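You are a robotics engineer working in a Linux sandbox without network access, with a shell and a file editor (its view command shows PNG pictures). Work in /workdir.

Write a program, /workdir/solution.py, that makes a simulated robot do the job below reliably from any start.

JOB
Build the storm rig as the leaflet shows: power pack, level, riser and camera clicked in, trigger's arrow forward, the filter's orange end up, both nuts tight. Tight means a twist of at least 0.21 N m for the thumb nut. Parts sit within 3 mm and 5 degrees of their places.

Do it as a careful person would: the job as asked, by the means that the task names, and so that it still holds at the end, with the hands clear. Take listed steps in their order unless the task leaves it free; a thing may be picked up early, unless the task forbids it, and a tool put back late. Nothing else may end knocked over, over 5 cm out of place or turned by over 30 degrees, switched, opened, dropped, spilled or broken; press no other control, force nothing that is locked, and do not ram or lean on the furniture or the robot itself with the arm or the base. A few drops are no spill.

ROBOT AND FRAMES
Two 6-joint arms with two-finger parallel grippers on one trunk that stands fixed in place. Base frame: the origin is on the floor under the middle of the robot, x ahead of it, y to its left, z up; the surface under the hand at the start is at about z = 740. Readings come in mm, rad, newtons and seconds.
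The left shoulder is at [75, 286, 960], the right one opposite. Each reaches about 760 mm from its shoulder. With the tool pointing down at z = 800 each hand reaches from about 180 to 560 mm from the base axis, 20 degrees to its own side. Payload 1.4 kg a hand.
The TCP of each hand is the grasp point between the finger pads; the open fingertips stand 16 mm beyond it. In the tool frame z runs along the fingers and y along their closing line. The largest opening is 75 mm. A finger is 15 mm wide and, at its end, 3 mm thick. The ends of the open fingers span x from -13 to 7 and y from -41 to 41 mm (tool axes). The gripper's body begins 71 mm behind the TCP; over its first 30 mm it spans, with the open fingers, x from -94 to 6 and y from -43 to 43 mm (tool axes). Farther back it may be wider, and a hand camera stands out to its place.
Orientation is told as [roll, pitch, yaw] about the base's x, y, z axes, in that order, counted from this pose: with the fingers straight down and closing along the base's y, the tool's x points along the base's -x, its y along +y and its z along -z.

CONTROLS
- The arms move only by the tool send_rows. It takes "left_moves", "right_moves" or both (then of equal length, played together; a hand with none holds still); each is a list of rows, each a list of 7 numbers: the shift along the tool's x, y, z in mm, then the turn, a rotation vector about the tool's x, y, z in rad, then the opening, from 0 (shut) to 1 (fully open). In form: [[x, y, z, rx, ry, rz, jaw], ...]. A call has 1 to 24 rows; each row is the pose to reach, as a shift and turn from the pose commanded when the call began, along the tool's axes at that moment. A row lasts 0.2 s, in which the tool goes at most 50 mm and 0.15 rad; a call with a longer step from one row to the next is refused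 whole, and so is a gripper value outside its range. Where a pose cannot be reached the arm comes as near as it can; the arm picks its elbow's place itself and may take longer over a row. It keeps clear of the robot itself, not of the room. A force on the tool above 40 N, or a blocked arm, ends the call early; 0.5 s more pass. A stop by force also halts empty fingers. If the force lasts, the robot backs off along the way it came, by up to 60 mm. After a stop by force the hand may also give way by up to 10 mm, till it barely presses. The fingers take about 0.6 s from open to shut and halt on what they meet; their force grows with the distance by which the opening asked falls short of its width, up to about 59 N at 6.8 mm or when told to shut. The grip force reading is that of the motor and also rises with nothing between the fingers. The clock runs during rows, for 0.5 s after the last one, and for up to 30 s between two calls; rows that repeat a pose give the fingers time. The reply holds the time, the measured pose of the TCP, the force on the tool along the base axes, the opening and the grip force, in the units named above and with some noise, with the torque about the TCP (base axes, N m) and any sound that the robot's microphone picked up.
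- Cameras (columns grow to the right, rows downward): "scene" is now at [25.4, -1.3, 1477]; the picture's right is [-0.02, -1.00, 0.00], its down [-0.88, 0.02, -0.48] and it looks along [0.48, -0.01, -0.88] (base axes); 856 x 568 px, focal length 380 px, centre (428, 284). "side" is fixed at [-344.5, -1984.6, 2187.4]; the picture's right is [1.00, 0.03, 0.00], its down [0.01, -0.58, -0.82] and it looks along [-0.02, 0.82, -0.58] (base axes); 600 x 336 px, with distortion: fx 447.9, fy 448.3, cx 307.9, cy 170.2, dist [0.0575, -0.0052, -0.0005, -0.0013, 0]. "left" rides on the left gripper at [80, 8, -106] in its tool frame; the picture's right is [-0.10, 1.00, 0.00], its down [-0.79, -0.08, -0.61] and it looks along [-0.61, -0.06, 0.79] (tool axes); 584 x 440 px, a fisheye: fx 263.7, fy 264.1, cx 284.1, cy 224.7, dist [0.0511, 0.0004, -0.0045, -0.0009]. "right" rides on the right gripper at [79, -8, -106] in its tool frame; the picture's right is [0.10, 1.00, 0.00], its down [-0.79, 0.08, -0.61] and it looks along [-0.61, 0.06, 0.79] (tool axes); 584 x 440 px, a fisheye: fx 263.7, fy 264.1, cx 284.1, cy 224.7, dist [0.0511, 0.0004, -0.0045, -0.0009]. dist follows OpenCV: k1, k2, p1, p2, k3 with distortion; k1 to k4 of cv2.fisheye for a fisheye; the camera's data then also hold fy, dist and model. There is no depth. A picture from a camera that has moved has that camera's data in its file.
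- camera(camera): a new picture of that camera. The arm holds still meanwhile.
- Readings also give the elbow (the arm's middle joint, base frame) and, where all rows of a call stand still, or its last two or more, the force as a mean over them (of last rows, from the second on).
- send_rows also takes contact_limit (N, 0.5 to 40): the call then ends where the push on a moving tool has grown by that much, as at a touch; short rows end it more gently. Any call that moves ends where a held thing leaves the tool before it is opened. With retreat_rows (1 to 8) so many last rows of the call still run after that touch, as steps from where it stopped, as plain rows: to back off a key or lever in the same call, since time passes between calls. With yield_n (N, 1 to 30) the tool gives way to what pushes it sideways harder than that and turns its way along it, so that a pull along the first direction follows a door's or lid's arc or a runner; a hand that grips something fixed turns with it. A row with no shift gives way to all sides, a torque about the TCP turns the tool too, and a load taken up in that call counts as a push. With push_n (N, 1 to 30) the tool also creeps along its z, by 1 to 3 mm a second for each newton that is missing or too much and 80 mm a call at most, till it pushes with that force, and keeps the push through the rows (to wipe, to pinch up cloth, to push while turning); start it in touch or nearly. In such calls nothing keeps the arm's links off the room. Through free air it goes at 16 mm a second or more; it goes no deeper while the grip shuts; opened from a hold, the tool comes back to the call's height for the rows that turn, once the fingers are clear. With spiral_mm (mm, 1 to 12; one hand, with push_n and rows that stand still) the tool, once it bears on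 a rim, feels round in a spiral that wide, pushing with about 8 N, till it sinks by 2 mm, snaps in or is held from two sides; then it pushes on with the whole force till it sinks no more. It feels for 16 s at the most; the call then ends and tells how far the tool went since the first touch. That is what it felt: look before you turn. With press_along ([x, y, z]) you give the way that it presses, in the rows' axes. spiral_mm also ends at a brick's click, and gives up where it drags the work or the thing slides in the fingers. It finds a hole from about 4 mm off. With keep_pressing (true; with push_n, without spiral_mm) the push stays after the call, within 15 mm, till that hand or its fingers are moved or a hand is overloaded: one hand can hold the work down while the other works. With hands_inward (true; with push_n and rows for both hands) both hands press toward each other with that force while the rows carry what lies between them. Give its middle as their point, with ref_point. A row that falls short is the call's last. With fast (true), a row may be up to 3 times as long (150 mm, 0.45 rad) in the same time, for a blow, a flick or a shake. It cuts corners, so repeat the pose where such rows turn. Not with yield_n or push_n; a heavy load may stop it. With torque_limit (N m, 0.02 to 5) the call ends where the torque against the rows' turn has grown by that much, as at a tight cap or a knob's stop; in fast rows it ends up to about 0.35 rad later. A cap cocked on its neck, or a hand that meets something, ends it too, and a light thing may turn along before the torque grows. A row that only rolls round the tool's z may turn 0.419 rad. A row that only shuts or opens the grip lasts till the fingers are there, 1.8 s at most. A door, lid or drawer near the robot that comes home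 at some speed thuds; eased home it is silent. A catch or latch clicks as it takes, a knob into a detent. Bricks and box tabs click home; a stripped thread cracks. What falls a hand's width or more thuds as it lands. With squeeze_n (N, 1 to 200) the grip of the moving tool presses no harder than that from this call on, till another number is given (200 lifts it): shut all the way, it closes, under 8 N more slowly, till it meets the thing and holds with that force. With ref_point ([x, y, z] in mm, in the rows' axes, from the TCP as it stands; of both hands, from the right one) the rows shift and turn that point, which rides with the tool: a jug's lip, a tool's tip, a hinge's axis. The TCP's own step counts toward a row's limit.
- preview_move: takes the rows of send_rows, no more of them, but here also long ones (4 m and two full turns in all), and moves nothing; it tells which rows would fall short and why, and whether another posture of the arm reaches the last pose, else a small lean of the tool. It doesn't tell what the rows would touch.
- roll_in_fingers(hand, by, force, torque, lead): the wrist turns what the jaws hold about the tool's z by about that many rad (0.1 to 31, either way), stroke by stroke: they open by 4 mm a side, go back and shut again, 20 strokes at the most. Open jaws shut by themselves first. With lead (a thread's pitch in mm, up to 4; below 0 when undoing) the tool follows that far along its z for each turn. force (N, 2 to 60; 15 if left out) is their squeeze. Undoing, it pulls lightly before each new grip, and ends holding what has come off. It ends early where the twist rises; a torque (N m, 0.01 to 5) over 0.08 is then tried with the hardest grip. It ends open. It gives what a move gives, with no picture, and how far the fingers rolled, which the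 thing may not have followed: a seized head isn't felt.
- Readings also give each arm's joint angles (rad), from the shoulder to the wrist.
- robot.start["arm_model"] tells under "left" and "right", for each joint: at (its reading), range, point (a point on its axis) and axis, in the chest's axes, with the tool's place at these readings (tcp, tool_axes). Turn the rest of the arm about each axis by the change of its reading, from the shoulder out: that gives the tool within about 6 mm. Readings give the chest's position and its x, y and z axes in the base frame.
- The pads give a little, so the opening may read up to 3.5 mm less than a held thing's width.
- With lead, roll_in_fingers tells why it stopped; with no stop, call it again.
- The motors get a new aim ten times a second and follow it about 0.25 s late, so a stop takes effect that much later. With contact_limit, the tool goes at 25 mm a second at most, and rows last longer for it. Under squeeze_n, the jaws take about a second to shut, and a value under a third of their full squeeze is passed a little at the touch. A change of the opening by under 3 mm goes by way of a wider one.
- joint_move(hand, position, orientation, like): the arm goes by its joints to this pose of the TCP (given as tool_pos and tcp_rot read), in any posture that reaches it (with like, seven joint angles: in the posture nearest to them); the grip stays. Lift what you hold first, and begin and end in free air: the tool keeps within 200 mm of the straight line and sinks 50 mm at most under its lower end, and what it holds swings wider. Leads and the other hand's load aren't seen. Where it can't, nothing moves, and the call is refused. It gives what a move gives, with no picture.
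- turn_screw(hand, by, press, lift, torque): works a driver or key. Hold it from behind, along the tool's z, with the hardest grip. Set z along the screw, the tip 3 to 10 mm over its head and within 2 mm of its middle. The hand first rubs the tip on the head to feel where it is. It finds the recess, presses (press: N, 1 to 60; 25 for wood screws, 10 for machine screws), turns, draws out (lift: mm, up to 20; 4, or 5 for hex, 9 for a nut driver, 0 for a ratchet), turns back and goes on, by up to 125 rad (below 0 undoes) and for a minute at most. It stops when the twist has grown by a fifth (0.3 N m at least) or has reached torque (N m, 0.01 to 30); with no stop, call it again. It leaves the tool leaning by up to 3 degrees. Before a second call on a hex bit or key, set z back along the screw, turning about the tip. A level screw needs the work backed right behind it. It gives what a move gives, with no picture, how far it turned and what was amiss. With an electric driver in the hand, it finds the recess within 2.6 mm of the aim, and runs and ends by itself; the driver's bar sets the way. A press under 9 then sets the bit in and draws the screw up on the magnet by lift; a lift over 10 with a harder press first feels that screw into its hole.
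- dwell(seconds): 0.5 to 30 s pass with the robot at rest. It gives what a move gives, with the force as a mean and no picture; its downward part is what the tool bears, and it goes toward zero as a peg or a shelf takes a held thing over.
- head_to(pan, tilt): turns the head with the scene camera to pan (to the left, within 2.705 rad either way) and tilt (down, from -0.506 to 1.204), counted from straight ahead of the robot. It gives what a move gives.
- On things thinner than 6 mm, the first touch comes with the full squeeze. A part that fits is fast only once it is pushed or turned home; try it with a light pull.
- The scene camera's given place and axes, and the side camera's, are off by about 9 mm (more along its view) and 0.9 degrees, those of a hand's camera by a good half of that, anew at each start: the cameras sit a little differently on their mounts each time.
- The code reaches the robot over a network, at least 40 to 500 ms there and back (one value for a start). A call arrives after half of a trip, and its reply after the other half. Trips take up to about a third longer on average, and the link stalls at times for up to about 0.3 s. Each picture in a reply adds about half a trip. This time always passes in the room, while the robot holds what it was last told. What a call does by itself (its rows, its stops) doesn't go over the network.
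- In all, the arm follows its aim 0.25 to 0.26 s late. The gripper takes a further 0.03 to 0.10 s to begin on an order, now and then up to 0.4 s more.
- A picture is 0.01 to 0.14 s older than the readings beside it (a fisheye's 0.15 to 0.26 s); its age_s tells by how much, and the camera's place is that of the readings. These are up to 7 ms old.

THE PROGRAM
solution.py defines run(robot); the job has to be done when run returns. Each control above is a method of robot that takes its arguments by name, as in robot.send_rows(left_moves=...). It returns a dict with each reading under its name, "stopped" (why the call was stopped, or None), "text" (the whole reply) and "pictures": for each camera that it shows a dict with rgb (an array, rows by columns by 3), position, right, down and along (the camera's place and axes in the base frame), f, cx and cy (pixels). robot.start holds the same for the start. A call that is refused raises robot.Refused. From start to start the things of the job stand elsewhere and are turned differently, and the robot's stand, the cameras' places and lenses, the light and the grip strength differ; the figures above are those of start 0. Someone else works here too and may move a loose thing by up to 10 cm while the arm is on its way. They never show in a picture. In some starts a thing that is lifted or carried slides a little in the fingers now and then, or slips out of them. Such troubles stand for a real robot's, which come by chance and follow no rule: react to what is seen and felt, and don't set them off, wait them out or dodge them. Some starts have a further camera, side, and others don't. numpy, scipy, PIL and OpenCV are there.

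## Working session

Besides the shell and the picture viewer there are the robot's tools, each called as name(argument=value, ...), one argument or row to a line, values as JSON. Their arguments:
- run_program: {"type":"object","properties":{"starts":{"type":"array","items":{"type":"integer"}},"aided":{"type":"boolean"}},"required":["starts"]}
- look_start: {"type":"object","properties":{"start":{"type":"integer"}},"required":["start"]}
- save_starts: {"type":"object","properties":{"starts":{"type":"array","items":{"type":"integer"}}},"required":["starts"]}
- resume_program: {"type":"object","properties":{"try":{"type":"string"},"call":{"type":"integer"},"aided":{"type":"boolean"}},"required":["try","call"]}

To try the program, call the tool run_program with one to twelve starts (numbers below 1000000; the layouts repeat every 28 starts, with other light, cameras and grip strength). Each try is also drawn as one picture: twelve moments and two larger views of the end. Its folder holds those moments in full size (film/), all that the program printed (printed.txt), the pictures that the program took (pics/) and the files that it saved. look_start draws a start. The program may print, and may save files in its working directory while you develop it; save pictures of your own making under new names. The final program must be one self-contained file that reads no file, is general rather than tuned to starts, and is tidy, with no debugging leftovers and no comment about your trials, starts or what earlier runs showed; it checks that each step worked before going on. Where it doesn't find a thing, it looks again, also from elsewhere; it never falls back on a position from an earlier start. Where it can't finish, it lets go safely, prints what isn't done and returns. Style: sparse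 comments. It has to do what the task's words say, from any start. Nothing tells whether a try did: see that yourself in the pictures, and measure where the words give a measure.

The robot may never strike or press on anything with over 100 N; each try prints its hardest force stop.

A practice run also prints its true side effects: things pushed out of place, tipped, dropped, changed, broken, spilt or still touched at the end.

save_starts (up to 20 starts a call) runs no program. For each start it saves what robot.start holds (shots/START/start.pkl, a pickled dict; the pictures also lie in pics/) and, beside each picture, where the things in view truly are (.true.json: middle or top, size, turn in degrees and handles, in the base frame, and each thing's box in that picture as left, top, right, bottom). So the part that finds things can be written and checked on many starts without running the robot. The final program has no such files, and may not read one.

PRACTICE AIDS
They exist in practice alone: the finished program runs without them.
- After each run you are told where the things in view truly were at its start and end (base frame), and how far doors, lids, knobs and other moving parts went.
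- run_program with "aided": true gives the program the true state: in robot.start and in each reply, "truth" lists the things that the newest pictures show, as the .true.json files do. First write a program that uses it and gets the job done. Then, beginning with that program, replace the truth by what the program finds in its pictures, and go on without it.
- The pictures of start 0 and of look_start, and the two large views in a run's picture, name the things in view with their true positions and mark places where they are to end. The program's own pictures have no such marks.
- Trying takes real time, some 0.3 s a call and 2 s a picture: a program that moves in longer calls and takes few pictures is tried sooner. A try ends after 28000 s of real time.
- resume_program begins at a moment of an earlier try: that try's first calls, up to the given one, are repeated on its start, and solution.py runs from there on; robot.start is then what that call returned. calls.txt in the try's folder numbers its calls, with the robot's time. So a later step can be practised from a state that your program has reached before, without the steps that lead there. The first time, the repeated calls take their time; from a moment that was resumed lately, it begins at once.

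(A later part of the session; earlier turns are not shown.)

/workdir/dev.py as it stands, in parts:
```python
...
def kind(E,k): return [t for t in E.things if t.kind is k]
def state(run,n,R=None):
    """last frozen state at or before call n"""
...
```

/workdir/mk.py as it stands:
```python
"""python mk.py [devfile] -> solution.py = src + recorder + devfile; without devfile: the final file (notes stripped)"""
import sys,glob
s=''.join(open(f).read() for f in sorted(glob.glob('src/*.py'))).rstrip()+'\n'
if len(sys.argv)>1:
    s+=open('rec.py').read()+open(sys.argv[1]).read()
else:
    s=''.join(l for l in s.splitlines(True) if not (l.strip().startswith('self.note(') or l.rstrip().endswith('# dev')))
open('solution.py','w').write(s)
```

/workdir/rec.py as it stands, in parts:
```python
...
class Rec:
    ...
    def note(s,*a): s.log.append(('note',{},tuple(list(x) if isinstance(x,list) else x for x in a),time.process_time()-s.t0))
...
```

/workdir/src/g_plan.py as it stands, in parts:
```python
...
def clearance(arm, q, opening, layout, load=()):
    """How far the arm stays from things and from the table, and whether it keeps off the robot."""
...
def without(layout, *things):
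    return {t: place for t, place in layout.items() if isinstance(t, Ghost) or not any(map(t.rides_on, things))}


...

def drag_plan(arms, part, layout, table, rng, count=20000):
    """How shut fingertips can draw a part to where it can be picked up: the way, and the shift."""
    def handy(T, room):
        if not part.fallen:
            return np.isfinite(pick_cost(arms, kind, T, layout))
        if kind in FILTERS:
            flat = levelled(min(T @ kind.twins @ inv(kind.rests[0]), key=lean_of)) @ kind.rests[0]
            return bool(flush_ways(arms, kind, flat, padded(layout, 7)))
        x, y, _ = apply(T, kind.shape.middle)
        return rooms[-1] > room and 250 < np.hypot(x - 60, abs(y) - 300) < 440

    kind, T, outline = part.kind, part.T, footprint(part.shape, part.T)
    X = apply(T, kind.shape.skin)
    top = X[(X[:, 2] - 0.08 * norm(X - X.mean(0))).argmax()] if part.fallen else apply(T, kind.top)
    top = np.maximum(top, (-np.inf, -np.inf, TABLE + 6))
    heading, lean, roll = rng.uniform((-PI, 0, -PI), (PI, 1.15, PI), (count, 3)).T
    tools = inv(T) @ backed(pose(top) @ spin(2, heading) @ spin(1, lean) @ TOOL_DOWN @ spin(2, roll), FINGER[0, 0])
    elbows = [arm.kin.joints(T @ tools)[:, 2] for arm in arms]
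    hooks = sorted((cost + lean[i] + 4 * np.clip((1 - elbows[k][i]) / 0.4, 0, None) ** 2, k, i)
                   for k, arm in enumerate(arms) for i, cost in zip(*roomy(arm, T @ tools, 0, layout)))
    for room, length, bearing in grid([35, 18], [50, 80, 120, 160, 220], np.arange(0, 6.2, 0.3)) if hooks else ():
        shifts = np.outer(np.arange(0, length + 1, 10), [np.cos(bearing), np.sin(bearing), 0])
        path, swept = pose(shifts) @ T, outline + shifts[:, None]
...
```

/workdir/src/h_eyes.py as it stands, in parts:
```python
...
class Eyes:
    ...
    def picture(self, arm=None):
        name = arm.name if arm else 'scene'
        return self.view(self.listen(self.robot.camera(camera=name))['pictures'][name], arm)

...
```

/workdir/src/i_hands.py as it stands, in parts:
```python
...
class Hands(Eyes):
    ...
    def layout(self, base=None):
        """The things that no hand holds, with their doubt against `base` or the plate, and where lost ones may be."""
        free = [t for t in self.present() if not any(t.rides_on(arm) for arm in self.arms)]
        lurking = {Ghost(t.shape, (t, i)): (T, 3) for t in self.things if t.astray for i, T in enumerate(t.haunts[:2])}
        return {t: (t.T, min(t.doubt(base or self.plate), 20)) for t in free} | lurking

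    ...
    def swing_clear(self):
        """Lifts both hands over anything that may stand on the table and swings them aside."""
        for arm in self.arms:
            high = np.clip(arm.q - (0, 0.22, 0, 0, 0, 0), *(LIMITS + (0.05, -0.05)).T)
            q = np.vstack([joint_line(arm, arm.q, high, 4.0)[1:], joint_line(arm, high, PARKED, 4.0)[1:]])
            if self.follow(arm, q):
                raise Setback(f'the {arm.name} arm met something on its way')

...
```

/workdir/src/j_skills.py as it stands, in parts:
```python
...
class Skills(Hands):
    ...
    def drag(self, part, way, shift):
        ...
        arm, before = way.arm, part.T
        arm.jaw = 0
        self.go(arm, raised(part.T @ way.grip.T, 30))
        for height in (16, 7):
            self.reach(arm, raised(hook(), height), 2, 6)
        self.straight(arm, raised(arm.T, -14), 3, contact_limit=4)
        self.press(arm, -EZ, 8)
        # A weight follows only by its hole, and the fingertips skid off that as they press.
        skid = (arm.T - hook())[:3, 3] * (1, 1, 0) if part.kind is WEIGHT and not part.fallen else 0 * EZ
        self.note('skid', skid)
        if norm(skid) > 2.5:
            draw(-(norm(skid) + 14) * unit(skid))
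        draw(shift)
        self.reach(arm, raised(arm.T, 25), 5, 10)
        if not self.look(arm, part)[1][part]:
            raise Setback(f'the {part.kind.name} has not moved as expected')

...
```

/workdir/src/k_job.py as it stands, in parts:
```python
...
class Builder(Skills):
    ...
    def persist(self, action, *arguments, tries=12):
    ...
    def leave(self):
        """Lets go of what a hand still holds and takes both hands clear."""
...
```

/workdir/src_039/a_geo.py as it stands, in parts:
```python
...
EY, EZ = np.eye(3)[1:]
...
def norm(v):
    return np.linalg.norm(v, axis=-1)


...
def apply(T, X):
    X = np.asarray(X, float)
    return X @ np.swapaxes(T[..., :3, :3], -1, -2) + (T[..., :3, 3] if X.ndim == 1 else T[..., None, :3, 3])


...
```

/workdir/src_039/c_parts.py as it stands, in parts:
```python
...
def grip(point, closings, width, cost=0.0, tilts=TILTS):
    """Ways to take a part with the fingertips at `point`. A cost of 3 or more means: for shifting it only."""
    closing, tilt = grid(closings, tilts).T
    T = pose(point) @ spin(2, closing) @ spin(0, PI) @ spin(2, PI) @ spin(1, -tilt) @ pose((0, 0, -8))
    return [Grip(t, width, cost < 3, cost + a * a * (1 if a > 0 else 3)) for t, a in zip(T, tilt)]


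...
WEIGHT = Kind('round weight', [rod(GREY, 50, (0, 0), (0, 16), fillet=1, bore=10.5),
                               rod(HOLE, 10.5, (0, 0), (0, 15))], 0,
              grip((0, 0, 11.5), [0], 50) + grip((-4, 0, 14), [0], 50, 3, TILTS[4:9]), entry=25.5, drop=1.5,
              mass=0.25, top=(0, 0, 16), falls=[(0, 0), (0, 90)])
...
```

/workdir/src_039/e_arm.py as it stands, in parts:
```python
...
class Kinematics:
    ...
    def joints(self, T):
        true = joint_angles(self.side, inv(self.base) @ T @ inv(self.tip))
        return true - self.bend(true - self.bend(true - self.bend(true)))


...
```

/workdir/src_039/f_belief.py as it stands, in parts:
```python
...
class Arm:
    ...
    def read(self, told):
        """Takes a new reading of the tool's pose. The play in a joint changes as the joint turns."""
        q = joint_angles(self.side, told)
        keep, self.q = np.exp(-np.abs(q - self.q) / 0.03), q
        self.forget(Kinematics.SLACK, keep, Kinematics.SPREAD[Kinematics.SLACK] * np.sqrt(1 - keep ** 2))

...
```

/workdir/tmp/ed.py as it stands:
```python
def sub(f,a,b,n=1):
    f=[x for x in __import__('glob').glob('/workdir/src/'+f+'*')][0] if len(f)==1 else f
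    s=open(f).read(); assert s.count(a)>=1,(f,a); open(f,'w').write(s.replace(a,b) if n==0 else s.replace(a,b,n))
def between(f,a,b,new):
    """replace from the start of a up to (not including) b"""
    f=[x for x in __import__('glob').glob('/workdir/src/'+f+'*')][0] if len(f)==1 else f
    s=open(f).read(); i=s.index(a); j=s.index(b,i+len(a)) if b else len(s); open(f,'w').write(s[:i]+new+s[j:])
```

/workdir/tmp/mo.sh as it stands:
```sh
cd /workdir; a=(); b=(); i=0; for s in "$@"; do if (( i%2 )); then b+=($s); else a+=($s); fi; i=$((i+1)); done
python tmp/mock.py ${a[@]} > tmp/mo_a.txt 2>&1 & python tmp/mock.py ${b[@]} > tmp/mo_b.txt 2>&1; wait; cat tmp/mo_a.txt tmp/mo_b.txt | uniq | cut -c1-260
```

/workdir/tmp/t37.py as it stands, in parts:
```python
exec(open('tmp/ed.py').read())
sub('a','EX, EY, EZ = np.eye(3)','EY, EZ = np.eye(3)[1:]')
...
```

```bash
cd /workdir && cat > tmp/e1.py <<'EOF'
exec(open('tmp/ed.py').read())
sub('g','''def drag_plan(''','''def shows_hole(part):
    return part.kind is WEIGHT and part.T[2, 2] > 0.9


def drag_plan(''')
sub('g','''    top = X[(X[:, 2] - 0.08 * norm(X - X.mean(0))).argmax()] if part.fallen else apply(T, kind.top)
''','''    upright = shows_hole(part) or not part.fallen
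    top = apply(T, kind.top) if upright else X[(X[:, 2] - 0.08 * norm(X - X.mean(0))).argmax()]
''')
sub('j',"if part.kind is WEIGHT and not part.fallen else 0 * EZ","if shows_hole(part) else 0 * EZ")
EOF
python tmp/e1.py; cat > tmp/x_drag.py <<'EOF'
def tr(R,tag):
    R.note('TRUTH',tag,[t['centre'] for t in R.last.get('truth',[]) if t['name']=='round weight'])
_drag0=Skills.drag
def _drag(s,part,way,shift):
    s.picture(); tr(s.robot,'before')
    try: _drag0(s,part,way,shift)
    finally: tr(s.robot,'after')
Skills.drag=_drag
def main(R):
    E=Builder(R); E.swing_clear(); E.persist(E.tour); E.persist(E.place_plate)
    try:
        for step in (2,3): E.persist(E.do_step,step)
    finally: E.leave()
    R.note('END')
EOF
python tmp/lint.py; cat tmp/mo2.sh; cat > tmp/t1.py <<'EOF'
exec(open('dev.py').read())
for run,n in (('039_start171',216),('039_start171',245),('037_start143',200),('036_start126',200),('037_start166',208),('039_start182',214),('039_start174',165),('039_start182',158)):
    E=state(run,n); ws=[t for t in kind(E,WEIGHT) if t.parent is None]; w=max(ws,key=lambda t:t.T[0,3])
    t0=time.time(); way,shift=drag_plan(E.arms,w,without(E.layout(w),w),E.table,E.rng)
    if way:
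        T=w.T@way.grip.T; q=way.arm.kin.joints(T); print(run,w.T[:2,3].round(),way.arm.name,round(way.cost,1),'lean',np.degrees(np.arccos(-T[2,2])).round(),q,shift,clearance(way.arm,q[None],0,without(E.layout(w),w)),round(time.time()-t0,1))
    else: print(run,None)
EOF
python tmp/t1.py
```

```text
undefined traceback in persist
arity passed.add((a, b))
unused: []
long lines: 4 164
cd /workdir; bash tmp/mo.sh "$@" | sed -E 's/(lev|pac|wei|ris|cam|tri|hol|fil|pos|roo|nut):[lr][0-9]+ //g' | cut -c1-220
039_start171 [712. 124.] left 2.3 lean 63.0 [0.45 1.35 0.8  0.19 2.48 1.81] [-71.74 -35.4    0.  ] (array([19.05]), array([6.88]), array([156.2])) 2.1
039_start171 [711. 122.] left 2.4 lean 46.0 [ 0.45  1.32  0.9   0.12  2.02 -1.97] [-71.74 -35.4    0.  ] (array([14.22]), array([7.27]), array([159.47])) 1.8
037_start143 [725. 116.] left 2.4 lean 45.0 [ 0.45  1.36  0.81  0.19  2.05 -1.92] [-71.74 -35.4    0.  ] (array([19.21]), array([7.28]), array([165.68])) 1.9
036_start126 [721. 165.] left 3.8 lean 59.0 [0.35 1.41 0.69 0.35 2.45 1.7 ] [-87.11 -82.53   0.  ] (array([15.64]), array([11.01]), array([154.98])) 2.6
037_start166 [697. 166.] left 2.4 lean 51.0 [0.31 1.28 0.84 0.25 2.1  0.84] [-58.07 -55.02   0.  ] (array([9.65]), array([9.42]), array([170.21])) 1.5
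039_start182 [721. 183.] left 1.4 lean 65.0 [0.36 1.34 0.95 0.03 2.5  1.83] [-71.74 -35.4    0.  ] (array([18.78]), array([12.06]), array([162.89])) 1.8
039_start174 [680. 430.] left 1.8 lean 37.0 [-0.4   1.26  0.94  0.42  1.14  1.68] [-18.18  77.91   0.  ] (array([7.97]), array([11.67]), array([176.34])) 1.6
039_start182 [720. 183.] left 2.6 lean 62.0 [0.35 1.4  0.75 0.25 2.48 1.65] [-71.74 -35.4    0.  ] (array([20.12]), array([2.84]), array([155.67])) 1.5
```

```bash
cd /workdir && sed -i 's/def drag_plan(arms, part, layout, table, rng, count=20000)/def drag_plan(arms, part, layout, table, rng, count=60000)/' src/g_plan.py && python tmp/t1.py | cut -c1-120 && python mk.py tmp/x_drag.py
```

```text
039_start171 [712. 124.] left 1.9 lean 48.0 [ 0.46  1.36  0.84  0.14  2.09 -1.86] [-71.74 -35.4    0.  ] (array([23.12])
039_start171 [711. 122.] left 1.8 lean 63.0 [0.44 1.32 0.88 0.09 2.45 1.73] [-71.74 -35.4    0.  ] (array([12.81]), arra
037_start143 [725. 116.] left 2.0 lean 62.0 [0.43 1.29 0.95 0.01 2.41 1.66] [-71.74 -35.4    0.  ] (array([9.27]), array
036_start126 [721. 165.] left 1.6 lean 51.0 [ 0.35  1.32  0.99 -0.01  1.98 -1.75] [ -78.44 -139.45    0.  ] (array([10.1
037_start166 [697. 166.] left 2.3 lean 63.0 [ 0.42  1.38  0.89 -0.09  2.23 -0.77] [-58.07 -55.02   0.  ] (array([9.]), a
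039_start182 [721. 183.] left 1.4 lean 65.0 [0.36 1.34 0.95 0.03 2.5  1.83] [-71.74 -35.4    0.  ] (array([18.78]), arra
039_start174 [680. 430.] left 1.8 lean 37.0 [-0.4   1.26  0.94  0.42  1.14  1.68] [-18.18  77.91   0.  ] (array([7.97]),
039_start182 [720. 183.] left 1.1 lean 54.0 [ 0.37  1.36  0.93 -0.01  2.06 -1.63] [-39.22 -69.73   0.  ] (array([22.33])
```

run_program(
  starts=[171,1011,1039,1067,1095,1022,1050,1078,1034,1062,1010,1014],
  aided=true,
)

```text
start 171: the program ran to its end; ended at 807 s after 317 calls; force stops 3, the hardest at 40 N; side effects: none; picture: runs/040_start171/film.png
truly, at the start (base frame, mm): ground plate middle [440.0, -218.0, 760.0], turned -84.0 degrees; lightning trigger middle [566.0, -577.0, 755.0], turned -156.0 degrees; filter holder middle [357.0, -552.0, 781.0], turned 119.0 degrees; square dark filter middle [464.0, -580.0, 782.0], turned -90.0 degrees; tall graduated filter middle [505.0, -580.0, 795.0], turned -90.0 degrees; round weight middle [523.0, 27.0, 748.0], turned 12.0 degrees; round weight middle [728.0, 122.0, 748.0], turned 169.0 degrees; roof post middle [555.0, 220.0, 847.0], turned -90.0 degrees; roof post middle [555.0, 150.0, 847.0], turned -90.0 degrees; rain roof middle [374.0, 52.0, 752.0], turned -88.0 degrees; camera riser middle [409.0, -438.0, 766.0], turned 84.0 degrees; power pack middle [604.0, -215.0, 760.0], turned 89.0 degrees; bubble level middle [584.0, -329.0, 750.0], turned -57.0 degrees; silver camera middle [528.0, -426.0, 788.0], turned 5.0 degrees; thumb nut middle [298.0, -143.0, 747.0], turned -142.0 degrees; thumb nut middle [292.0, -413.0, 747.0], turned -113.0 degrees
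truly, at the end (base frame, mm): ground plate middle [388.0, -26.0, 760.0], turned -75.0 degrees; lightning trigger middle [566.0, -577.0, 755.0], turned -156.0 degrees; filter holder middle [357.0, -552.0, 781.0], turned 119.0 degrees; square dark filter middle [464.0, -580.0, 782.0], turned -90.0 degrees; tall graduated filter middle [505.0, -580.0, 795.0], turned -90.0 degrees; round weight middle [414.0, 76.0, 757.0], turned -39.0 degrees; round weight middle [462.0, -102.0, 757.0], turned 150.0 degrees; roof post middle [555.0, 220.0, 847.0], turned -90.0 degrees; roof post middle [555.0, 150.0, 847.0], turned -90.0 degrees; rain roof middle [390.0, 259.0, 752.0], turned 0.0 degrees; camera riser middle [409.0, -438.0, 766.0], turned 84.0 degrees; power pack middle [604.0, -215.0, 760.0], turned 89.0 degrees; bubble level middle [584.0, -329.0, 750.0], turned -57.0 degrees; silver camera middle [587.0, -470.0, 788.0], turned 7.0 degrees; thumb nut middle [605.0, 331.0, 747.0], turned 124.0 degrees; thumb nut middle [292.0, -413.0, 747.0], turned -113.0 degrees
cpu 174 calls 317 ["('END',)"]

start 1011: the program ran to its end; ended at 566 s after 269 calls; force stops 2, the hardest at 40 N; side effects: none; picture: runs/040_start1011/film.png
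truly, at the start (base frame, mm): ground plate middle [440.0, -218.0, 760.0], turned -84.0 degrees; lightning trigger middle [566.0, -577.0, 755.0], turned -156.0 degrees; filter holder middle [357.0, -552.0, 781.0], turned 119.0 degrees; square dark filter middle [464.0, -580.0, 782.0], turned -90.0 degrees; tall graduated filter middle [505.0, -580.0, 795.0], turned -90.0 degrees; round weight middle [523.0, 27.0, 748.0], turned 12.0 degrees; round weight middle [728.0, 122.0, 748.0], turned 169.0 degrees; roof post middle [555.0, 220.0, 847.0], turned -90.0 degrees; roof post middle [555.0, 150.0, 847.0], turned -90.0 degrees; rain roof middle [374.0, 52.0, 752.0], turned -88.0 degrees; camera riser middle [409.0, -438.0, 766.0], turned 84.0 degrees; power pack middle [604.0, -215.0, 760.0], turned 89.0 degrees; bubble level middle [584.0, -329.0, 750.0], turned -57.0 degrees; silver camera middle [528.0, -426.0, 788.0], turned 5.0 degrees; thumb nut middle [298.0, -143.0, 747.0], turned -142.0 degrees; thumb nut middle [292.0, -412.0, 747.0], turned -113.0 degrees
truly, at the end (base frame, mm): ground plate middle [351.0, -210.0, 760.0], turned -90.0 degrees; lightning trigger middle [566.0, -577.0, 755.0], turned -156.0 degrees; filter holder middle [357.0, -552.0, 781.0], turned 119.0 degrees; square dark filter middle [464.0, -580.0, 782.0], turned -90.0 degrees; tall graduated filter middle [505.0, -580.0, 795.0], turned -90.0 degrees; round weight middle [403.0, -118.0, 757.0], turned -16.0 degrees; round weight middle [731.0, 124.0, 748.0], turned 169.0 degrees; roof post middle [555.0, 220.0, 847.0], turned -90.0 degrees; roof post middle [555.0, 150.0, 847.0], turned -90.0 degrees; rain roof middle [374.0, 52.0, 752.0], turned -88.0 degrees; camera riser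 middle [409.0, -438.0, 766.0], turned 84.0 degrees; power pack middle [604.0, -215.0, 760.0], turned 89.0 degrees; bubble level middle [584.0, -329.0, 750.0], turned -57.0 degrees; silver camera middle [528.0, -426.0, 788.0], turned 5.0 degrees; thumb nut middle [332.0, 257.0, 747.0], turned -72.0 degrees; thumb nut middle [292.0, -412.0, 747.0], turned -113.0 degrees
cpu 118 calls 269 ["('CRASH', ('too many setbacks',))"]

start 1039: the program ran to its end; ended at 413 s after 183 calls; force stops 0; side effects: none; picture: runs/040_start1039/film.png
truly, at the start (base frame, mm): ground plate middle [440.0, -218.0, 760.0], turned -84.0 degrees; lightning trigger middle [566.0, -577.0, 755.0], turned -156.0 degrees; filter holder middle [357.0, -552.0, 781.0], turned 119.0 degrees; square dark filter middle [464.0, -580.0, 782.0], turned -90.0 degrees; tall graduated filter middle [505.0, -580.0, 795.0], turned -90.0 degrees; round weight middle [523.0, 27.0, 748.0], turned 12.0 degrees; round weight middle [728.0, 122.0, 748.0], turned 169.0 degrees; roof post middle [555.0, 220.0, 847.0], turned -90.0 degrees; roof post middle [555.0, 150.0, 847.0], turned -90.0 degrees; rain roof middle [374.0, 52.0, 752.0], turned -88.0 degrees; camera riser middle [409.0, -438.0, 766.0], turned 84.0 degrees; power pack middle [604.0, -215.0, 760.0], turned 89.0 degrees; bubble level middle [584.0, -329.0, 750.0], turned -57.0 degrees; silver camera middle [528.0, -426.0, 788.0], turned 5.0 degrees; thumb nut middle [298.0, -143.0, 747.0], turned -142.0 degrees; thumb nut middle [292.0, -412.0, 747.0], turned -113.0 degrees
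truly, at the end (base frame, mm): ground plate middle [389.0, -26.0, 760.0], turned -75.0 degrees; lightning trigger middle [566.0, -577.0, 755.0], turned -156.0 degrees; filter holder middle [357.0, -552.0, 781.0], turned 119.0 degrees; square dark filter middle [464.0, -580.0, 782.0], turned -90.0 degrees; tall graduated filter middle [505.0, -580.0, 795.0], turned -90.0 degrees; round weight middle [415.0, 76.0, 757.0], turned -86.0 degrees; round weight middle [464.0, -102.0, 757.0], turned 26.0 degrees; roof post middle [555.0, 220.0, 847.0], turned -90.0 degrees; roof post middle [555.0, 150.0, 847.0], turned -90.0 degrees; rain roof middle [392.0, 257.0, 752.0], turned 2.0 degrees; camera riser middle [409.0, -438.0, 766.0], turned 84.0 degrees; power pack middle [604.0, -215.0, 760.0], turned 89.0 degrees; bubble level middle [584.0, -329.0, 750.0], turned -57.0 degrees; silver camera middle [528.0, -426.0, 788.0], turned 5.0 degrees; thumb nut middle [601.0, 311.0, 747.0], turned 124.0 degrees; thumb nut middle [292.0, -412.0, 747.0], turned -113.0 degrees
cpu 69 calls 183 ["('END',)"]

start 1067: the program ran to its end; ended at 469 s after 222 calls; force stops 1, the hardest at 40 N; side effects: none; picture: runs/040_start1067/film.png
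truly, at the start (base frame, mm): ground plate middle [440.0, -218.0, 760.0], turned -84.0 degrees; lightning trigger middle [566.0, -577.0, 755.0], turned -156.0 degrees; filter holder middle [357.0, -552.0, 781.0], turned 119.0 degrees; square dark filter middle [464.0, -580.0, 782.0], turned -90.0 degrees; tall graduated filter middle [505.0, -580.0, 795.0], turned -90.0 degrees; round weight middle [523.0, 27.0, 748.0], turned 12.0 degrees; round weight middle [728.0, 122.0, 748.0], turned 169.0 degrees; roof post middle [555.0, 220.0, 847.0], turned -90.0 degrees; roof post middle [555.0, 150.0, 847.0], turned -90.0 degrees; rain roof middle [374.0, 52.0, 752.0], turned -88.0 degrees; camera riser middle [409.0, -438.0, 766.0], turned 84.0 degrees; power pack middle [604.0, -215.0, 760.0], turned 89.0 degrees; bubble level middle [584.0, -329.0, 750.0], turned -57.0 degrees; silver camera middle [528.0, -426.0, 788.0], turned 5.0 degrees; thumb nut middle [298.0, -143.0, 747.0], turned -142.0 degrees; thumb nut middle [292.0, -413.0, 747.0], turned -113.0 degrees
truly, at the end (base frame, mm): ground plate middle [384.0, -28.0, 760.0], turned -75.0 degrees; lightning trigger middle [566.0, -577.0, 755.0], turned -156.0 degrees; filter holder middle [357.0, -552.0, 781.0], turned 119.0 degrees; square dark filter middle [464.0, -580.0, 782.0], turned -90.0 degrees; tall graduated filter middle [505.0, -580.0, 795.0], turned -90.0 degrees; round weight middle [410.0, 74.0, 757.0], turned 106.0 degrees; round weight middle [458.0, -104.0, 757.0], turned 173.0 degrees; roof post middle [555.0, 220.0, 847.0], turned -90.0 degrees; roof post middle [555.0, 150.0, 847.0], turned -90.0 degrees; rain roof middle [397.0, 244.0, 752.0], turned -4.0 degrees; camera riser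 middle [409.0, -438.0, 766.0], turned 84.0 degrees; power pack middle [604.0, -215.0, 760.0], turned 89.0 degrees; bubble level middle [584.0, -329.0, 750.0], turned -57.0 degrees; silver camera middle [528.0, -426.0, 788.0], turned 5.0 degrees; thumb nut middle [609.0, 312.0, 747.0], turned 133.0 degrees; thumb nut middle [292.0, -413.0, 747.0], turned -113.0 degrees
cpu 85 calls 222 ["('END',)"]

start 1095: the program ran to its end; ended at 388 s after 180 calls; force stops 0; side effects: none; picture: runs/040_start1095/film.png
truly, at the start (base frame, mm): ground plate middle [440.0, -218.0, 760.0], turned -84.0 degrees; lightning trigger middle [566.0, -577.0, 755.0], turned -156.0 degrees; filter holder middle [357.0, -552.0, 781.0], turned 119.0 degrees; square dark filter middle [464.0, -580.0, 782.0], turned -90.0 degrees; tall graduated filter middle [505.0, -580.0, 795.0], turned -90.0 degrees; round weight middle [523.0, 27.0, 748.0], turned 12.0 degrees; round weight middle [728.0, 122.0, 748.0], turned 169.0 degrees; roof post middle [555.0, 220.0, 847.0], turned -90.0 degrees; roof post middle [555.0, 150.0, 847.0], turned -90.0 degrees; rain roof middle [374.0, 52.0, 752.0], turned -88.0 degrees; camera riser middle [409.0, -438.0, 766.0], turned 84.0 degrees; power pack middle [604.0, -215.0, 760.0], turned 89.0 degrees; bubble level middle [584.0, -329.0, 750.0], turned -57.0 degrees; silver camera middle [528.0, -426.0, 788.0], turned 5.0 degrees; thumb nut middle [298.0, -143.0, 747.0], turned -142.0 degrees; thumb nut middle [292.0, -412.0, 747.0], turned -113.0 degrees
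truly, at the end (base frame, mm): ground plate middle [386.0, -36.0, 760.0], turned -74.0 degrees; lightning trigger middle [566.0, -577.0, 755.0], turned -156.0 degrees; filter holder middle [357.0, -552.0, 781.0], turned 119.0 degrees; square dark filter middle [464.0, -580.0, 782.0], turned -90.0 degrees; tall graduated filter middle [505.0, -580.0, 795.0], turned -90.0 degrees; round weight middle [410.0, 67.0, 757.0], turned 113.0 degrees; round weight middle [461.0, -110.0, 757.0], turned 64.0 degrees; roof post middle [555.0, 220.0, 847.0], turned -90.0 degrees; roof post middle [555.0, 150.0, 847.0], turned -90.0 degrees; rain roof middle [388.0, 271.0, 752.0], turned -4.0 degrees; camera riser middle [409.0, -438.0, 766.0], turned 84.0 degrees; power pack middle [604.0, -215.0, 760.0], turned 89.0 degrees; bubble level middle [584.0, -329.0, 750.0], turned -57.0 degrees; silver camera middle [528.0, -426.0, 788.0], turned 5.0 degrees; thumb nut middle [603.0, 315.0, 747.0], turned 132.0 degrees; thumb nut middle [292.0, -412.0, 747.0], turned -113.0 degrees
cpu 67 calls 180 ["('END',)"]

start 1022: the program ran to its end; ended at 316 s after 163 calls; force stops 0; side effects: none; picture: runs/040_start1022/film.png
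truly, at the start (base frame, mm): ground plate middle [456.0, -131.0, 760.0], turned -93.0 degrees; lightning trigger middle [302.0, -371.0, 755.0], turned 46.0 degrees; filter holder middle [423.0, -609.0, 781.0], turned -17.0 degrees; square dark filter middle [464.0, -530.0, 782.0], turned -90.0 degrees; tall graduated filter middle [505.0, -530.0, 795.0], turned -90.0 degrees; round weight middle [673.0, 289.0, 748.0], turned 141.0 degrees; round weight middle [727.0, 177.0, 748.0], turned -172.0 degrees; roof post middle [555.0, 270.0, 847.0], turned -90.0 degrees; roof post middle [555.0, 200.0, 847.0], turned -90.0 degrees; rain roof middle [388.0, 281.0, 752.0], turned 10.0 degrees; camera riser middle [362.0, -503.0, 766.0], turned -120.0 degrees; power pack middle [618.0, -87.0, 760.0], turned 63.0 degrees; bubble level middle [288.0, -250.0, 750.0], turned -106.0 degrees; silver camera middle [452.0, -387.0, 788.0], turned 177.0 degrees; thumb nut middle [404.0, 134.0, 747.0], turned -25.0 degrees; thumb nut middle [287.0, -193.0, 747.0], turned -179.0 degrees
truly, at the end (base frame, mm): ground plate middle [367.0, -21.0, 760.0], turned -94.0 degrees; lightning trigger middle [302.0, -371.0, 755.0], turned 46.0 degrees; filter holder middle [423.0, -609.0, 781.0], turned -17.0 degrees; square dark filter middle [464.0, -530.0, 782.0], turned -90.0 degrees; tall graduated filter middle [505.0, -530.0, 795.0], turned -90.0 degrees; round weight middle [425.0, 67.0, 757.0], turned 65.0 degrees; round weight middle [412.0, -116.0, 757.0], turned -172.0 degrees; roof post middle [555.0, 270.0, 847.0], turned -90.0 degrees; roof post middle [555.0, 200.0, 847.0], turned -90.0 degrees; rain roof middle [388.0, 281.0, 752.0], turned 10.0 degrees; camera riser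 middle [362.0, -503.0, 766.0], turned -120.0 degrees; power pack middle [618.0, -87.0, 760.0], turned 63.0 degrees; bubble level middle [288.0, -250.0, 750.0], turned -106.0 degrees; silver camera middle [452.0, -387.0, 788.0], turned 177.0 degrees; thumb nut middle [562.0, 390.0, 747.0], turned 165.0 degrees; thumb nut middle [287.0, -193.0, 747.0], turned -179.0 degrees
cpu 54 calls 163 ["('END',)"]

start 1050: the program ran to its end; ended at 348 s after 146 calls; force stops 0; side effects: none; picture: runs/040_start1050/film.png
truly, at the start (base frame, mm): ground plate middle [456.0, -131.0, 760.0], turned -93.0 degrees; lightning trigger middle [302.0, -371.0, 755.0], turned 46.0 degrees; filter holder middle [423.0, -609.0, 781.0], turned -17.0 degrees; square dark filter middle [464.0, -530.0, 782.0], turned -90.0 degrees; tall graduated filter middle [505.0, -530.0, 795.0], turned -90.0 degrees; round weight middle [673.0, 289.0, 748.0], turned 141.0 degrees; round weight middle [727.0, 177.0, 748.0], turned -172.0 degrees; roof post middle [555.0, 270.0, 847.0], turned -90.0 degrees; roof post middle [555.0, 200.0, 847.0], turned -90.0 degrees; rain roof middle [388.0, 281.0, 752.0], turned 10.0 degrees; camera riser middle [362.0, -503.0, 766.0], turned -120.0 degrees; power pack middle [618.0, -87.0, 760.0], turned 63.0 degrees; bubble level middle [288.0, -250.0, 750.0], turned -106.0 degrees; silver camera middle [452.0, -387.0, 788.0], turned 177.0 degrees; thumb nut middle [404.0, 134.0, 747.0], turned -25.0 degrees; thumb nut middle [287.0, -193.0, 747.0], turned -179.0 degrees
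truly, at the end (base frame, mm): ground plate middle [364.0, -24.0, 760.0], turned -90.0 degrees; lightning trigger middle [302.0, -371.0, 755.0], turned 46.0 degrees; filter holder middle [423.0, -609.0, 781.0], turned -17.0 degrees; square dark filter middle [464.0, -530.0, 782.0], turned -90.0 degrees; tall graduated filter middle [505.0, -530.0, 795.0], turned -90.0 degrees; round weight middle [416.0, 68.0, 757.0], turned -143.0 degrees; round weight middle [417.0, -115.0, 757.0], turned 152.0 degrees; roof post middle [555.0, 270.0, 847.0], turned -90.0 degrees; roof post middle [555.0, 200.0, 847.0], turned -90.0 degrees; rain roof middle [388.0, 281.0, 752.0], turned 10.0 degrees; camera riser middle [362.0, -503.0, 766.0], turned -120.0 degrees; power pack middle [618.0, -87.0, 760.0], turned 63.0 degrees; bubble level middle [288.0, -250.0, 750.0], turned -106.0 degrees; silver camera middle [452.0, -387.0, 788.0], turned 177.0 degrees; thumb nut middle [548.0, 93.0, 747.0], turned 116.0 degrees; thumb nut middle [287.0, -193.0, 747.0], turned -179.0 degrees
cpu 56 calls 146 ["('END',)"]

start 1078: the program ran to its end; ended at 425 s after 194 calls; force stops 1, the hardest at 40 N; side effects: none; picture: runs/040_start1078/film.png
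truly, at the start (base frame, mm): ground plate middle [456.0, -131.0, 760.0], turned -93.0 degrees; lightning trigger middle [302.0, -371.0, 755.0], turned 46.0 degrees; filter holder middle [423.0, -609.0, 781.0], turned -17.0 degrees; square dark filter middle [464.0, -530.0, 782.0], turned -90.0 degrees; tall graduated filter middle [505.0, -530.0, 795.0], turned -90.0 degrees; round weight middle [673.0, 289.0, 748.0], turned 141.0 degrees; round weight middle [727.0, 177.0, 748.0], turned -172.0 degrees; roof post middle [555.0, 270.0, 847.0], turned -90.0 degrees; roof post middle [555.0, 200.0, 847.0], turned -90.0 degrees; rain roof middle [388.0, 281.0, 752.0], turned 10.0 degrees; camera riser middle [362.0, -503.0, 766.0], turned -120.0 degrees; power pack middle [618.0, -87.0, 760.0], turned 63.0 degrees; bubble level middle [288.0, -250.0, 750.0], turned -106.0 degrees; silver camera middle [452.0, -387.0, 788.0], turned 177.0 degrees; thumb nut middle [404.0, 134.0, 747.0], turned -25.0 degrees; thumb nut middle [287.0, -193.0, 747.0], turned -179.0 degrees
truly, at the end (base frame, mm): ground plate middle [399.0, -42.0, 760.0], turned -94.0 degrees; lightning trigger middle [302.0, -371.0, 755.0], turned 46.0 degrees; filter holder middle [423.0, -609.0, 781.0], turned -17.0 degrees; square dark filter middle [464.0, -530.0, 782.0], turned -90.0 degrees; tall graduated filter middle [505.0, -530.0, 795.0], turned -90.0 degrees; round weight middle [457.0, 47.0, 757.0], turned -130.0 degrees; round weight middle [445.0, -136.0, 757.0], turned -178.0 degrees; roof post middle [555.0, 270.0, 847.0], turned -90.0 degrees; roof post middle [555.0, 200.0, 847.0], turned -90.0 degrees; rain roof middle [388.0, 281.0, 752.0], turned 10.0 degrees; camera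 riser middle [362.0, -503.0, 766.0], turned -120.0 degrees; power pack middle [618.0, -87.0, 760.0], turned 63.0 degrees; bubble level middle [288.0, -250.0, 750.0], turned -106.0 degrees; silver camera middle [452.0, -387.0, 788.0], turned 177.0 degrees; thumb nut middle [404.0, 134.0, 747.0], turned -25.0 degrees; thumb nut middle [287.0, -193.0, 747.0], turned -179.0 degrees
cpu 101 calls 194 ["('END',)"]

start 1034: the program ran to its end; ended at 353 s after 146 calls; force stops 0; side effects: none; picture: runs/040_start1034/film.png
truly, at the start (base frame, mm): ground plate middle [517.0, -157.0, 760.0], turned -87.0 degrees; lightning trigger middle [377.0, -445.0, 755.0], turned -172.0 degrees; filter holder middle [592.0, -645.0, 781.0], turned -134.0 degrees; square dark filter middle [514.0, -530.0, 782.0], turned -90.0 degrees; tall graduated filter middle [555.0, -530.0, 795.0], turned -90.0 degrees; round weight middle [710.0, 161.0, 748.0], turned 112.0 degrees; round weight middle [443.0, 40.0, 748.0], turned 129.0 degrees; roof post middle [605.0, 270.0, 847.0], turned -90.0 degrees; roof post middle [605.0, 200.0, 847.0], turned -90.0 degrees; rain roof middle [441.0, 216.0, 752.0], turned 28.0 degrees; camera riser middle [737.0, -513.0, 766.0], turned -23.0 degrees; power pack middle [370.0, -327.0, 760.0], turned -76.0 degrees; bubble level middle [340.0, 20.0, 750.0], turned 4.0 degrees; silver camera middle [548.0, -400.0, 788.0], turned -86.0 degrees; thumb nut middle [658.0, -51.0, 747.0], turned 44.0 degrees; thumb nut middle [361.0, -188.0, 747.0], turned 115.0 degrees
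truly, at the end (base frame, mm): ground plate middle [387.0, -144.0, 760.0], turned -91.0 degrees; lightning trigger middle [377.0, -445.0, 755.0], turned -172.0 degrees; filter holder middle [592.0, -645.0, 781.0], turned -134.0 degrees; square dark filter middle [514.0, -530.0, 782.0], turned -90.0 degrees; tall graduated filter middle [555.0, -530.0, 795.0], turned -90.0 degrees; round weight middle [438.0, -237.0, 757.0], turned 45.0 degrees; round weight middle [440.0, -53.0, 757.0], turned 15.0 degrees; roof post middle [605.0, 270.0, 847.0], turned -90.0 degrees; roof post middle [605.0, 200.0, 847.0], turned -90.0 degrees; rain roof middle [441.0, 216.0, 752.0], turned 28.0 degrees; camera riser middle [737.0, -513.0, 766.0], turned -23.0 degrees; power pack middle [370.0, -327.0, 760.0], turned -76.0 degrees; bubble level middle [340.0, 20.0, 750.0], turned 4.0 degrees; silver camera middle [548.0, -400.0, 788.0], turned -86.0 degrees; thumb nut middle [658.0, -51.0, 747.0], turned 44.0 degrees; thumb nut middle [388.0, -641.0, 747.0], turned 7.0 degrees
cpu 67 calls 146 ["('END',)"]

start 1062: the program ran to its end; ended at 455 s after 182 calls; force stops 0; side effects: none; picture: runs/040_start1062/film.png
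truly, at the start (base frame, mm): ground plate middle [517.0, -157.0, 760.0], turned -87.0 degrees; lightning trigger middle [377.0, -445.0, 755.0], turned -172.0 degrees; filter holder middle [592.0, -645.0, 781.0], turned -134.0 degrees; square dark filter middle [514.0, -530.0, 782.0], turned -90.0 degrees; tall graduated filter middle [555.0, -530.0, 795.0], turned -90.0 degrees; round weight middle [710.0, 161.0, 748.0], turned 112.0 degrees; round weight middle [443.0, 41.0, 748.0], turned 129.0 degrees; roof post middle [605.0, 270.0, 847.0], turned -90.0 degrees; roof post middle [605.0, 200.0, 847.0], turned -90.0 degrees; rain roof middle [441.0, 216.0, 752.0], turned 28.0 degrees; camera riser middle [737.0, -513.0, 766.0], turned -23.0 degrees; power pack middle [370.0, -327.0, 760.0], turned -76.0 degrees; bubble level middle [340.0, 20.0, 750.0], turned 4.0 degrees; silver camera middle [548.0, -400.0, 788.0], turned -86.0 degrees; thumb nut middle [658.0, -51.0, 747.0], turned 44.0 degrees; thumb nut middle [361.0, -188.0, 747.0], turned 115.0 degrees
truly, at the end (base frame, mm): ground plate middle [392.0, -128.0, 760.0], turned -87.0 degrees; lightning trigger middle [377.0, -445.0, 755.0], turned -172.0 degrees; filter holder middle [592.0, -645.0, 781.0], turned -134.0 degrees; square dark filter middle [514.0, -530.0, 782.0], turned -90.0 degrees; tall graduated filter middle [555.0, -530.0, 795.0], turned -90.0 degrees; round weight middle [449.0, -218.0, 757.0], turned 64.0 degrees; round weight middle [438.0, -33.0, 757.0], turned -83.0 degrees; roof post middle [605.0, 270.0, 847.0], turned -90.0 degrees; roof post middle [605.0, 200.0, 847.0], turned -90.0 degrees; rain roof middle [441.0, 216.0, 752.0], turned 28.0 degrees; camera riser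 middle [737.0, -513.0, 766.0], turned -23.0 degrees; power pack middle [370.0, -327.0, 760.0], turned -76.0 degrees; bubble level middle [340.0, 20.0, 750.0], turned 4.0 degrees; silver camera middle [548.0, -400.0, 788.0], turned -86.0 degrees; thumb nut middle [658.0, -51.0, 747.0], turned 44.0 degrees; thumb nut middle [375.0, -666.0, 747.0], turned -15.0 degrees
cpu 99 calls 182 ["('END',)"]

start 1010: the program ran to its end; ended at 388 s after 185 calls; force stops 0; side effects: none; picture: runs/040_start1010/film.png
truly, at the start (base frame, mm): ground plate middle [451.0, -120.0, 760.0], turned -92.0 degrees; lightning trigger middle [565.0, -499.0, 755.0], turned -53.0 degrees; filter holder middle [300.0, -514.0, 781.0], turned -95.0 degrees; square dark filter middle [464.0, -480.0, 782.0], turned -90.0 degrees; tall graduated filter middle [505.0, -480.0, 795.0], turned -90.0 degrees; round weight middle [623.0, 326.0, 748.0], turned -108.0 degrees; round weight middle [578.0, 85.0, 748.0], turned -102.0 degrees; roof post middle [555.0, 320.0, 847.0], turned -90.0 degrees; roof post middle [555.0, 250.0, 847.0], turned -90.0 degrees; rain roof middle [404.0, 210.0, 752.0], turned -60.0 degrees; camera riser middle [386.0, -382.0, 766.0], turned -161.0 degrees; power pack middle [644.0, -53.0, 760.0], turned 130.0 degrees; bubble level middle [316.0, -249.0, 750.0], turned -36.0 degrees; silver camera middle [603.0, -373.0, 788.0], turned -179.0 degrees; thumb nut middle [297.0, -189.0, 747.0], turned -122.0 degrees; thumb nut middle [251.0, -43.0, 747.0], turned -95.0 degrees
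truly, at the end (base frame, mm): ground plate middle [378.0, -106.0, 760.0], turned -75.0 degrees; lightning trigger middle [565.0, -499.0, 755.0], turned -53.0 degrees; filter holder middle [300.0, -514.0, 781.0], turned -95.0 degrees; square dark filter middle [464.0, -480.0, 782.0], turned -90.0 degrees; tall graduated filter middle [505.0, -480.0, 795.0], turned -90.0 degrees; round weight middle [451.0, -181.0, 757.0], turned -132.0 degrees; round weight middle [405.0, -4.0, 757.0], turned 152.0 degrees; roof post middle [555.0, 320.0, 847.0], turned -90.0 degrees; roof post middle [555.0, 250.0, 847.0], turned -90.0 degrees; rain roof middle [404.0, 210.0, 752.0], turned -60.0 degrees; camera riser middle [386.0, -382.0, 766.0], turned -161.0 degrees; power pack middle [644.0, -53.0, 760.0], turned 130.0 degrees; bubble level middle [295.0, -633.0, 750.0], turned -41.0 degrees; silver camera middle [603.0, -373.0, 788.0], turned -179.0 degrees; thumb nut middle [388.0, -626.0, 747.0], turned 126.0 degrees; thumb nut middle [341.0, 418.0, 747.0], turned 36.0 degrees
cpu 61 calls 185 ["('END',)"]

start 1014: the program ran to its end; ended at 308 s after 142 calls; force stops 0; side effects: none; picture: runs/040_start1014/film.png
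truly, at the start (base frame, mm): ground plate middle [518.0, -23.0, 760.0], turned -115.0 degrees; lightning trigger middle [330.0, -255.0, 755.0], turned 34.0 degrees; filter holder middle [552.0, -481.0, 781.0], turned 0.0 degrees; square dark filter middle [464.0, -380.0, 782.0], turned -90.0 degrees; tall graduated filter middle [505.0, -380.0, 795.0], turned -90.0 degrees; round weight middle [669.0, 264.0, 748.0], turned 43.0 degrees; round weight middle [674.0, 426.0, 748.0], turned 68.0 degrees; roof post middle [555.0, 420.0, 847.0], turned -90.0 degrees; roof post middle [555.0, 350.0, 847.0], turned -90.0 degrees; rain roof middle [413.0, 362.0, 752.0], turned -72.0 degrees; camera riser middle [324.0, -351.0, 766.0], turned -84.0 degrees; power pack middle [593.0, -345.0, 760.0], turned 106.0 degrees; bubble level middle [332.0, -119.0, 750.0], turned 54.0 degrees; silver camera middle [460.0, -259.0, 788.0], turned 9.0 degrees; thumb nut middle [324.0, -174.0, 747.0], turned -109.0 degrees; thumb nut middle [350.0, -11.0, 747.0], turned 38.0 degrees
truly, at the end (base frame, mm): ground plate middle [364.0, 78.0, 760.0], turned -106.0 degrees; lightning trigger middle [330.0, -255.0, 755.0], turned 34.0 degrees; filter holder middle [552.0, -481.0, 781.0], turned 0.0 degrees; square dark filter middle [464.0, -380.0, 782.0], turned -90.0 degrees; tall graduated filter middle [505.0, -380.0, 795.0], turned -90.0 degrees; round weight middle [439.0, 151.0, 757.0], turned 82.0 degrees; round weight middle [388.0, -25.0, 757.0], turned -11.0 degrees; roof post middle [555.0, 420.0, 847.0], turned -90.0 degrees; roof post middle [555.0, 350.0, 847.0], turned -90.0 degrees; rain roof middle [413.0, 362.0, 752.0], turned -72.0 degrees; camera riser middle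 [324.0, -351.0, 766.0], turned -84.0 degrees; power pack middle [593.0, -345.0, 760.0], turned 106.0 degrees; bubble level middle [332.0, -119.0, 750.0], turned 54.0 degrees; silver camera middle [460.0, -259.0, 788.0], turned 9.0 degrees; thumb nut middle [324.0, -174.0, 747.0], turned -109.0 degrees; thumb nut middle [357.0, -479.0, 747.0], turned -87.0 degrees
cpu 51 calls 142 ["('END',)"]
```

```bash
cd /workdir; python tmp/sd.py '040_*' 1 2>&1 | cut -c1-900; python tmp/drags.py '040_*' | cut -c1-200
```

```text
Traceback (most recent call last):
  File "/workdir/tmp/sd.py", line 14, in <module>
    if k in('RETRIEVED','END'): s=f'{n}{k[0]}'+(f'{best:.2f}' if k!='END' else '')+(f'{v(r[2])}{r[3]}' if r[1] else '-')+(f'/{v(r[4][0])}{r[4][1]}' if r[4] else '')
                                                                                                          ~^^^
IndexError: tuple index out of range
040_start1010 144 weight l at [611. 332.] lean 61 xz -0.17 yz -0.86 q2 1.47 tip0 [ 2. -1. 15.] z [14, 14, 14, 13, 13] moved [60. 57.] part [62. 53.]
040_start1011 139 weight l at [711. 132.] lean 59 xz 0.36 yz 0.78 q2 0.84 tip0 [ 7.  0. 11.] z [11, 15, 11, 12, 11] moved [-54. -76.] part [2. 1.]
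040_start1011 165 weight l at [715. 133.] lean 56 xz 0.51 yz 0.64 q2 0.61 tip0 [ 8. -0. 20.] z [] moved [0. 0.] part [-8.  4.]
040_start1011 214 weight l at [712. 144.] lean 57 xz 0.51 yz 0.66 q2 0.92 tip0 [ 5. -3. 16.] z [17, 23, 17, 18, 18, 18] moved [-101.  -78.] part [-4. -1.]
040_start1011 235 weight l at [710. 142.] lean 54 xz 0.57 yz 0.57 q2 0.66 tip0 [ 8. -3. 17.] z [23, 16, 20, 16, 19] moved [-92. -80.] part [-2.  0.]
040_start1011 252 weight l at [709. 142.] lean 53 xz 0.58 yz 0.55 q2 0.76 tip0 [ 6. -4. 17.] z [16, 22, 18, 19, 17, 18] moved [-98. -75.] part [0. 1.]
040_start1014 106 weight l at [677. 433.] lean 36 xz 0.42 yz -0.42 q2 0.97 tip0 [ 6. -1. 17.] z [16, 16, 16, 16, 16] moved [-26.  85.] part [-30.  86.]
040_start1022 107 weight l at [725. 174.] lean 52 xz 0.49 yz 0.62 q2 0.90 tip0 [ 5.  1. 19.] z [19, 22, 19, 21, 19] moved [-70. -61.] part [5. 1.]
040_start1022 126 weight l at [727. 175.] lean 47 xz 0.51 yz 0.52 q2 0.69 tip0 [ 5.  1. 18.] z [17, 18, 16, 16, 16] moved [-68. -62.] part [-70. -61.]
040_start1034 108 weight l at [692. 170.] lean 65 xz -0.40 yz 0.81 q2 0.90 tip0 [ 6.  0. 17.] z [16, 15, 15, 15, 15] moved [-68. -57.] part [-70. -56.]
040_start1039 133 weight l at [728. 124.] lean 67 xz -0.41 yz -0.82 q2 0.77 tip0 [ 7. -3. 12.] z [10, 10, 9, 9, 10] moved [-82. -34.] part [-77. -30.]
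040_start1050 104 weight l at [721. 177.] lean 64 xz -0.46 yz -0.78 q2 0.74 tip0 [ 6.  1. 16.] z [15, 14, 13, 13, 13, 13] moved [-118.  -55.] part [-122.  -51.]
040_start1062 130 weight l at [706. 148.] lean 55 xz -0.81 yz 0.15 q2 0.84 tip0 [ 5.  0. 14.] z [13, 13, 12, 12, 12] moved [-64. -62.] part [-73. -57.]
040_start1067 140 weight l at [731. 130.] lean 53 xz 0.57 yz 0.56 q2 0.64 tip0 [13. -4. 13.] z [18, 18, 23, 19, 22] moved [-83. -37.] part [-1.  3.]
040_start1067 159 weight l at [731. 132.] lean 52 xz 0.56 yz 0.56 q2 0.75 tip0 [ 7. -3. 14.] z [15, 21, 18, 19, 17, 19] moved [-105.  -79.] part [2. 1.]
040_start1067 185 weight l at [731. 133.] lean 53 xz 0.47 yz 0.65 q2 0.67 tip0 [10. -2. 14.] z [13, 13, 13, 12] moved [-60. -57.] part [-53. -58.]
040_start1078 89 weight l at [724. 183.] lean 52 xz 0.44 yz 0.65 q2 0.83 tip0 [ 9. -1. 20.] z [17, 18, 15, 16, 16] moved [-75. -56.] part [-9.  2.]
040_start1078 106 weight l at [714. 185.] lean 48 xz 0.59 yz 0.45 q2 0.91 tip0 [ 5. -0. 18.] z [23, 25, 23, 23, 24, 23] moved [ -69. -114.] part [ 1. -2.]
040_start1078 124 weight l at [715. 182.] lean 49 xz 0.51 yz 0.56 q2 0.75 tip0 [ 5. -0. 18.] z [17, 19, 16, 16, 17] moved [-51. -72.] part [-5. -4.]
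040_start1078 141 weight l at [709. 178.] lean 50 xz 0.46 yz 0.61 q2 0.85 tip0 [ 5. -1. 18.] z [16, 16, 16, 16, 16] moved [-50. -73.] part [-51. -76.]
040_start1095 141 weight l at [644. 143.] lean 53 xz -0.65 yz 0.46 q2 1.03 tip0 [ 4.  2. 15.] z [14, 13, 13, 14, 16] moved [-22. -94.] part [-41. -81.]
040_start171 152 weight l at [712. 126.] lean 58 xz 0.45 yz 0.72 q2 1.00 tip0 [ 5. -3. 17.] z [20, 24, 21, 21] moved [-61.  -6.] part [1. 1.]
040_start171 189 weight l at [714. 128.] lean 55 xz 0.55 yz 0.60 q2 0.85 tip0 [ 6. -2. 20.] z [22, 26, 25, 24, 25] moved [-82. -31.] part [2. 1.]
040_start171 209 weight l at [719. 130.] lean 57 xz 0.49 yz 0.68 q2 0.61 tip0 [10. -5. 20.] z [22, 21, 22, 22] moved [-58. -54.] part [-2.  1.]
040_start171 261 weight l at [713. 129.] lean 52 xz 0.59 yz 0.53 q2 0.75 tip0 [ 8. -0. 18.] z [19, 25, 21, 24, 20] moved [-88. -34.] part [2. 1.]
040_start171 281 weight l at [715. 128.] lean 55 xz 0.44 yz 0.69 q2 0.77 tip0 [ 8. -3. 17.] z [16, 16, 16, 15] moved [-59. -58.] part [-56. -59.]
```

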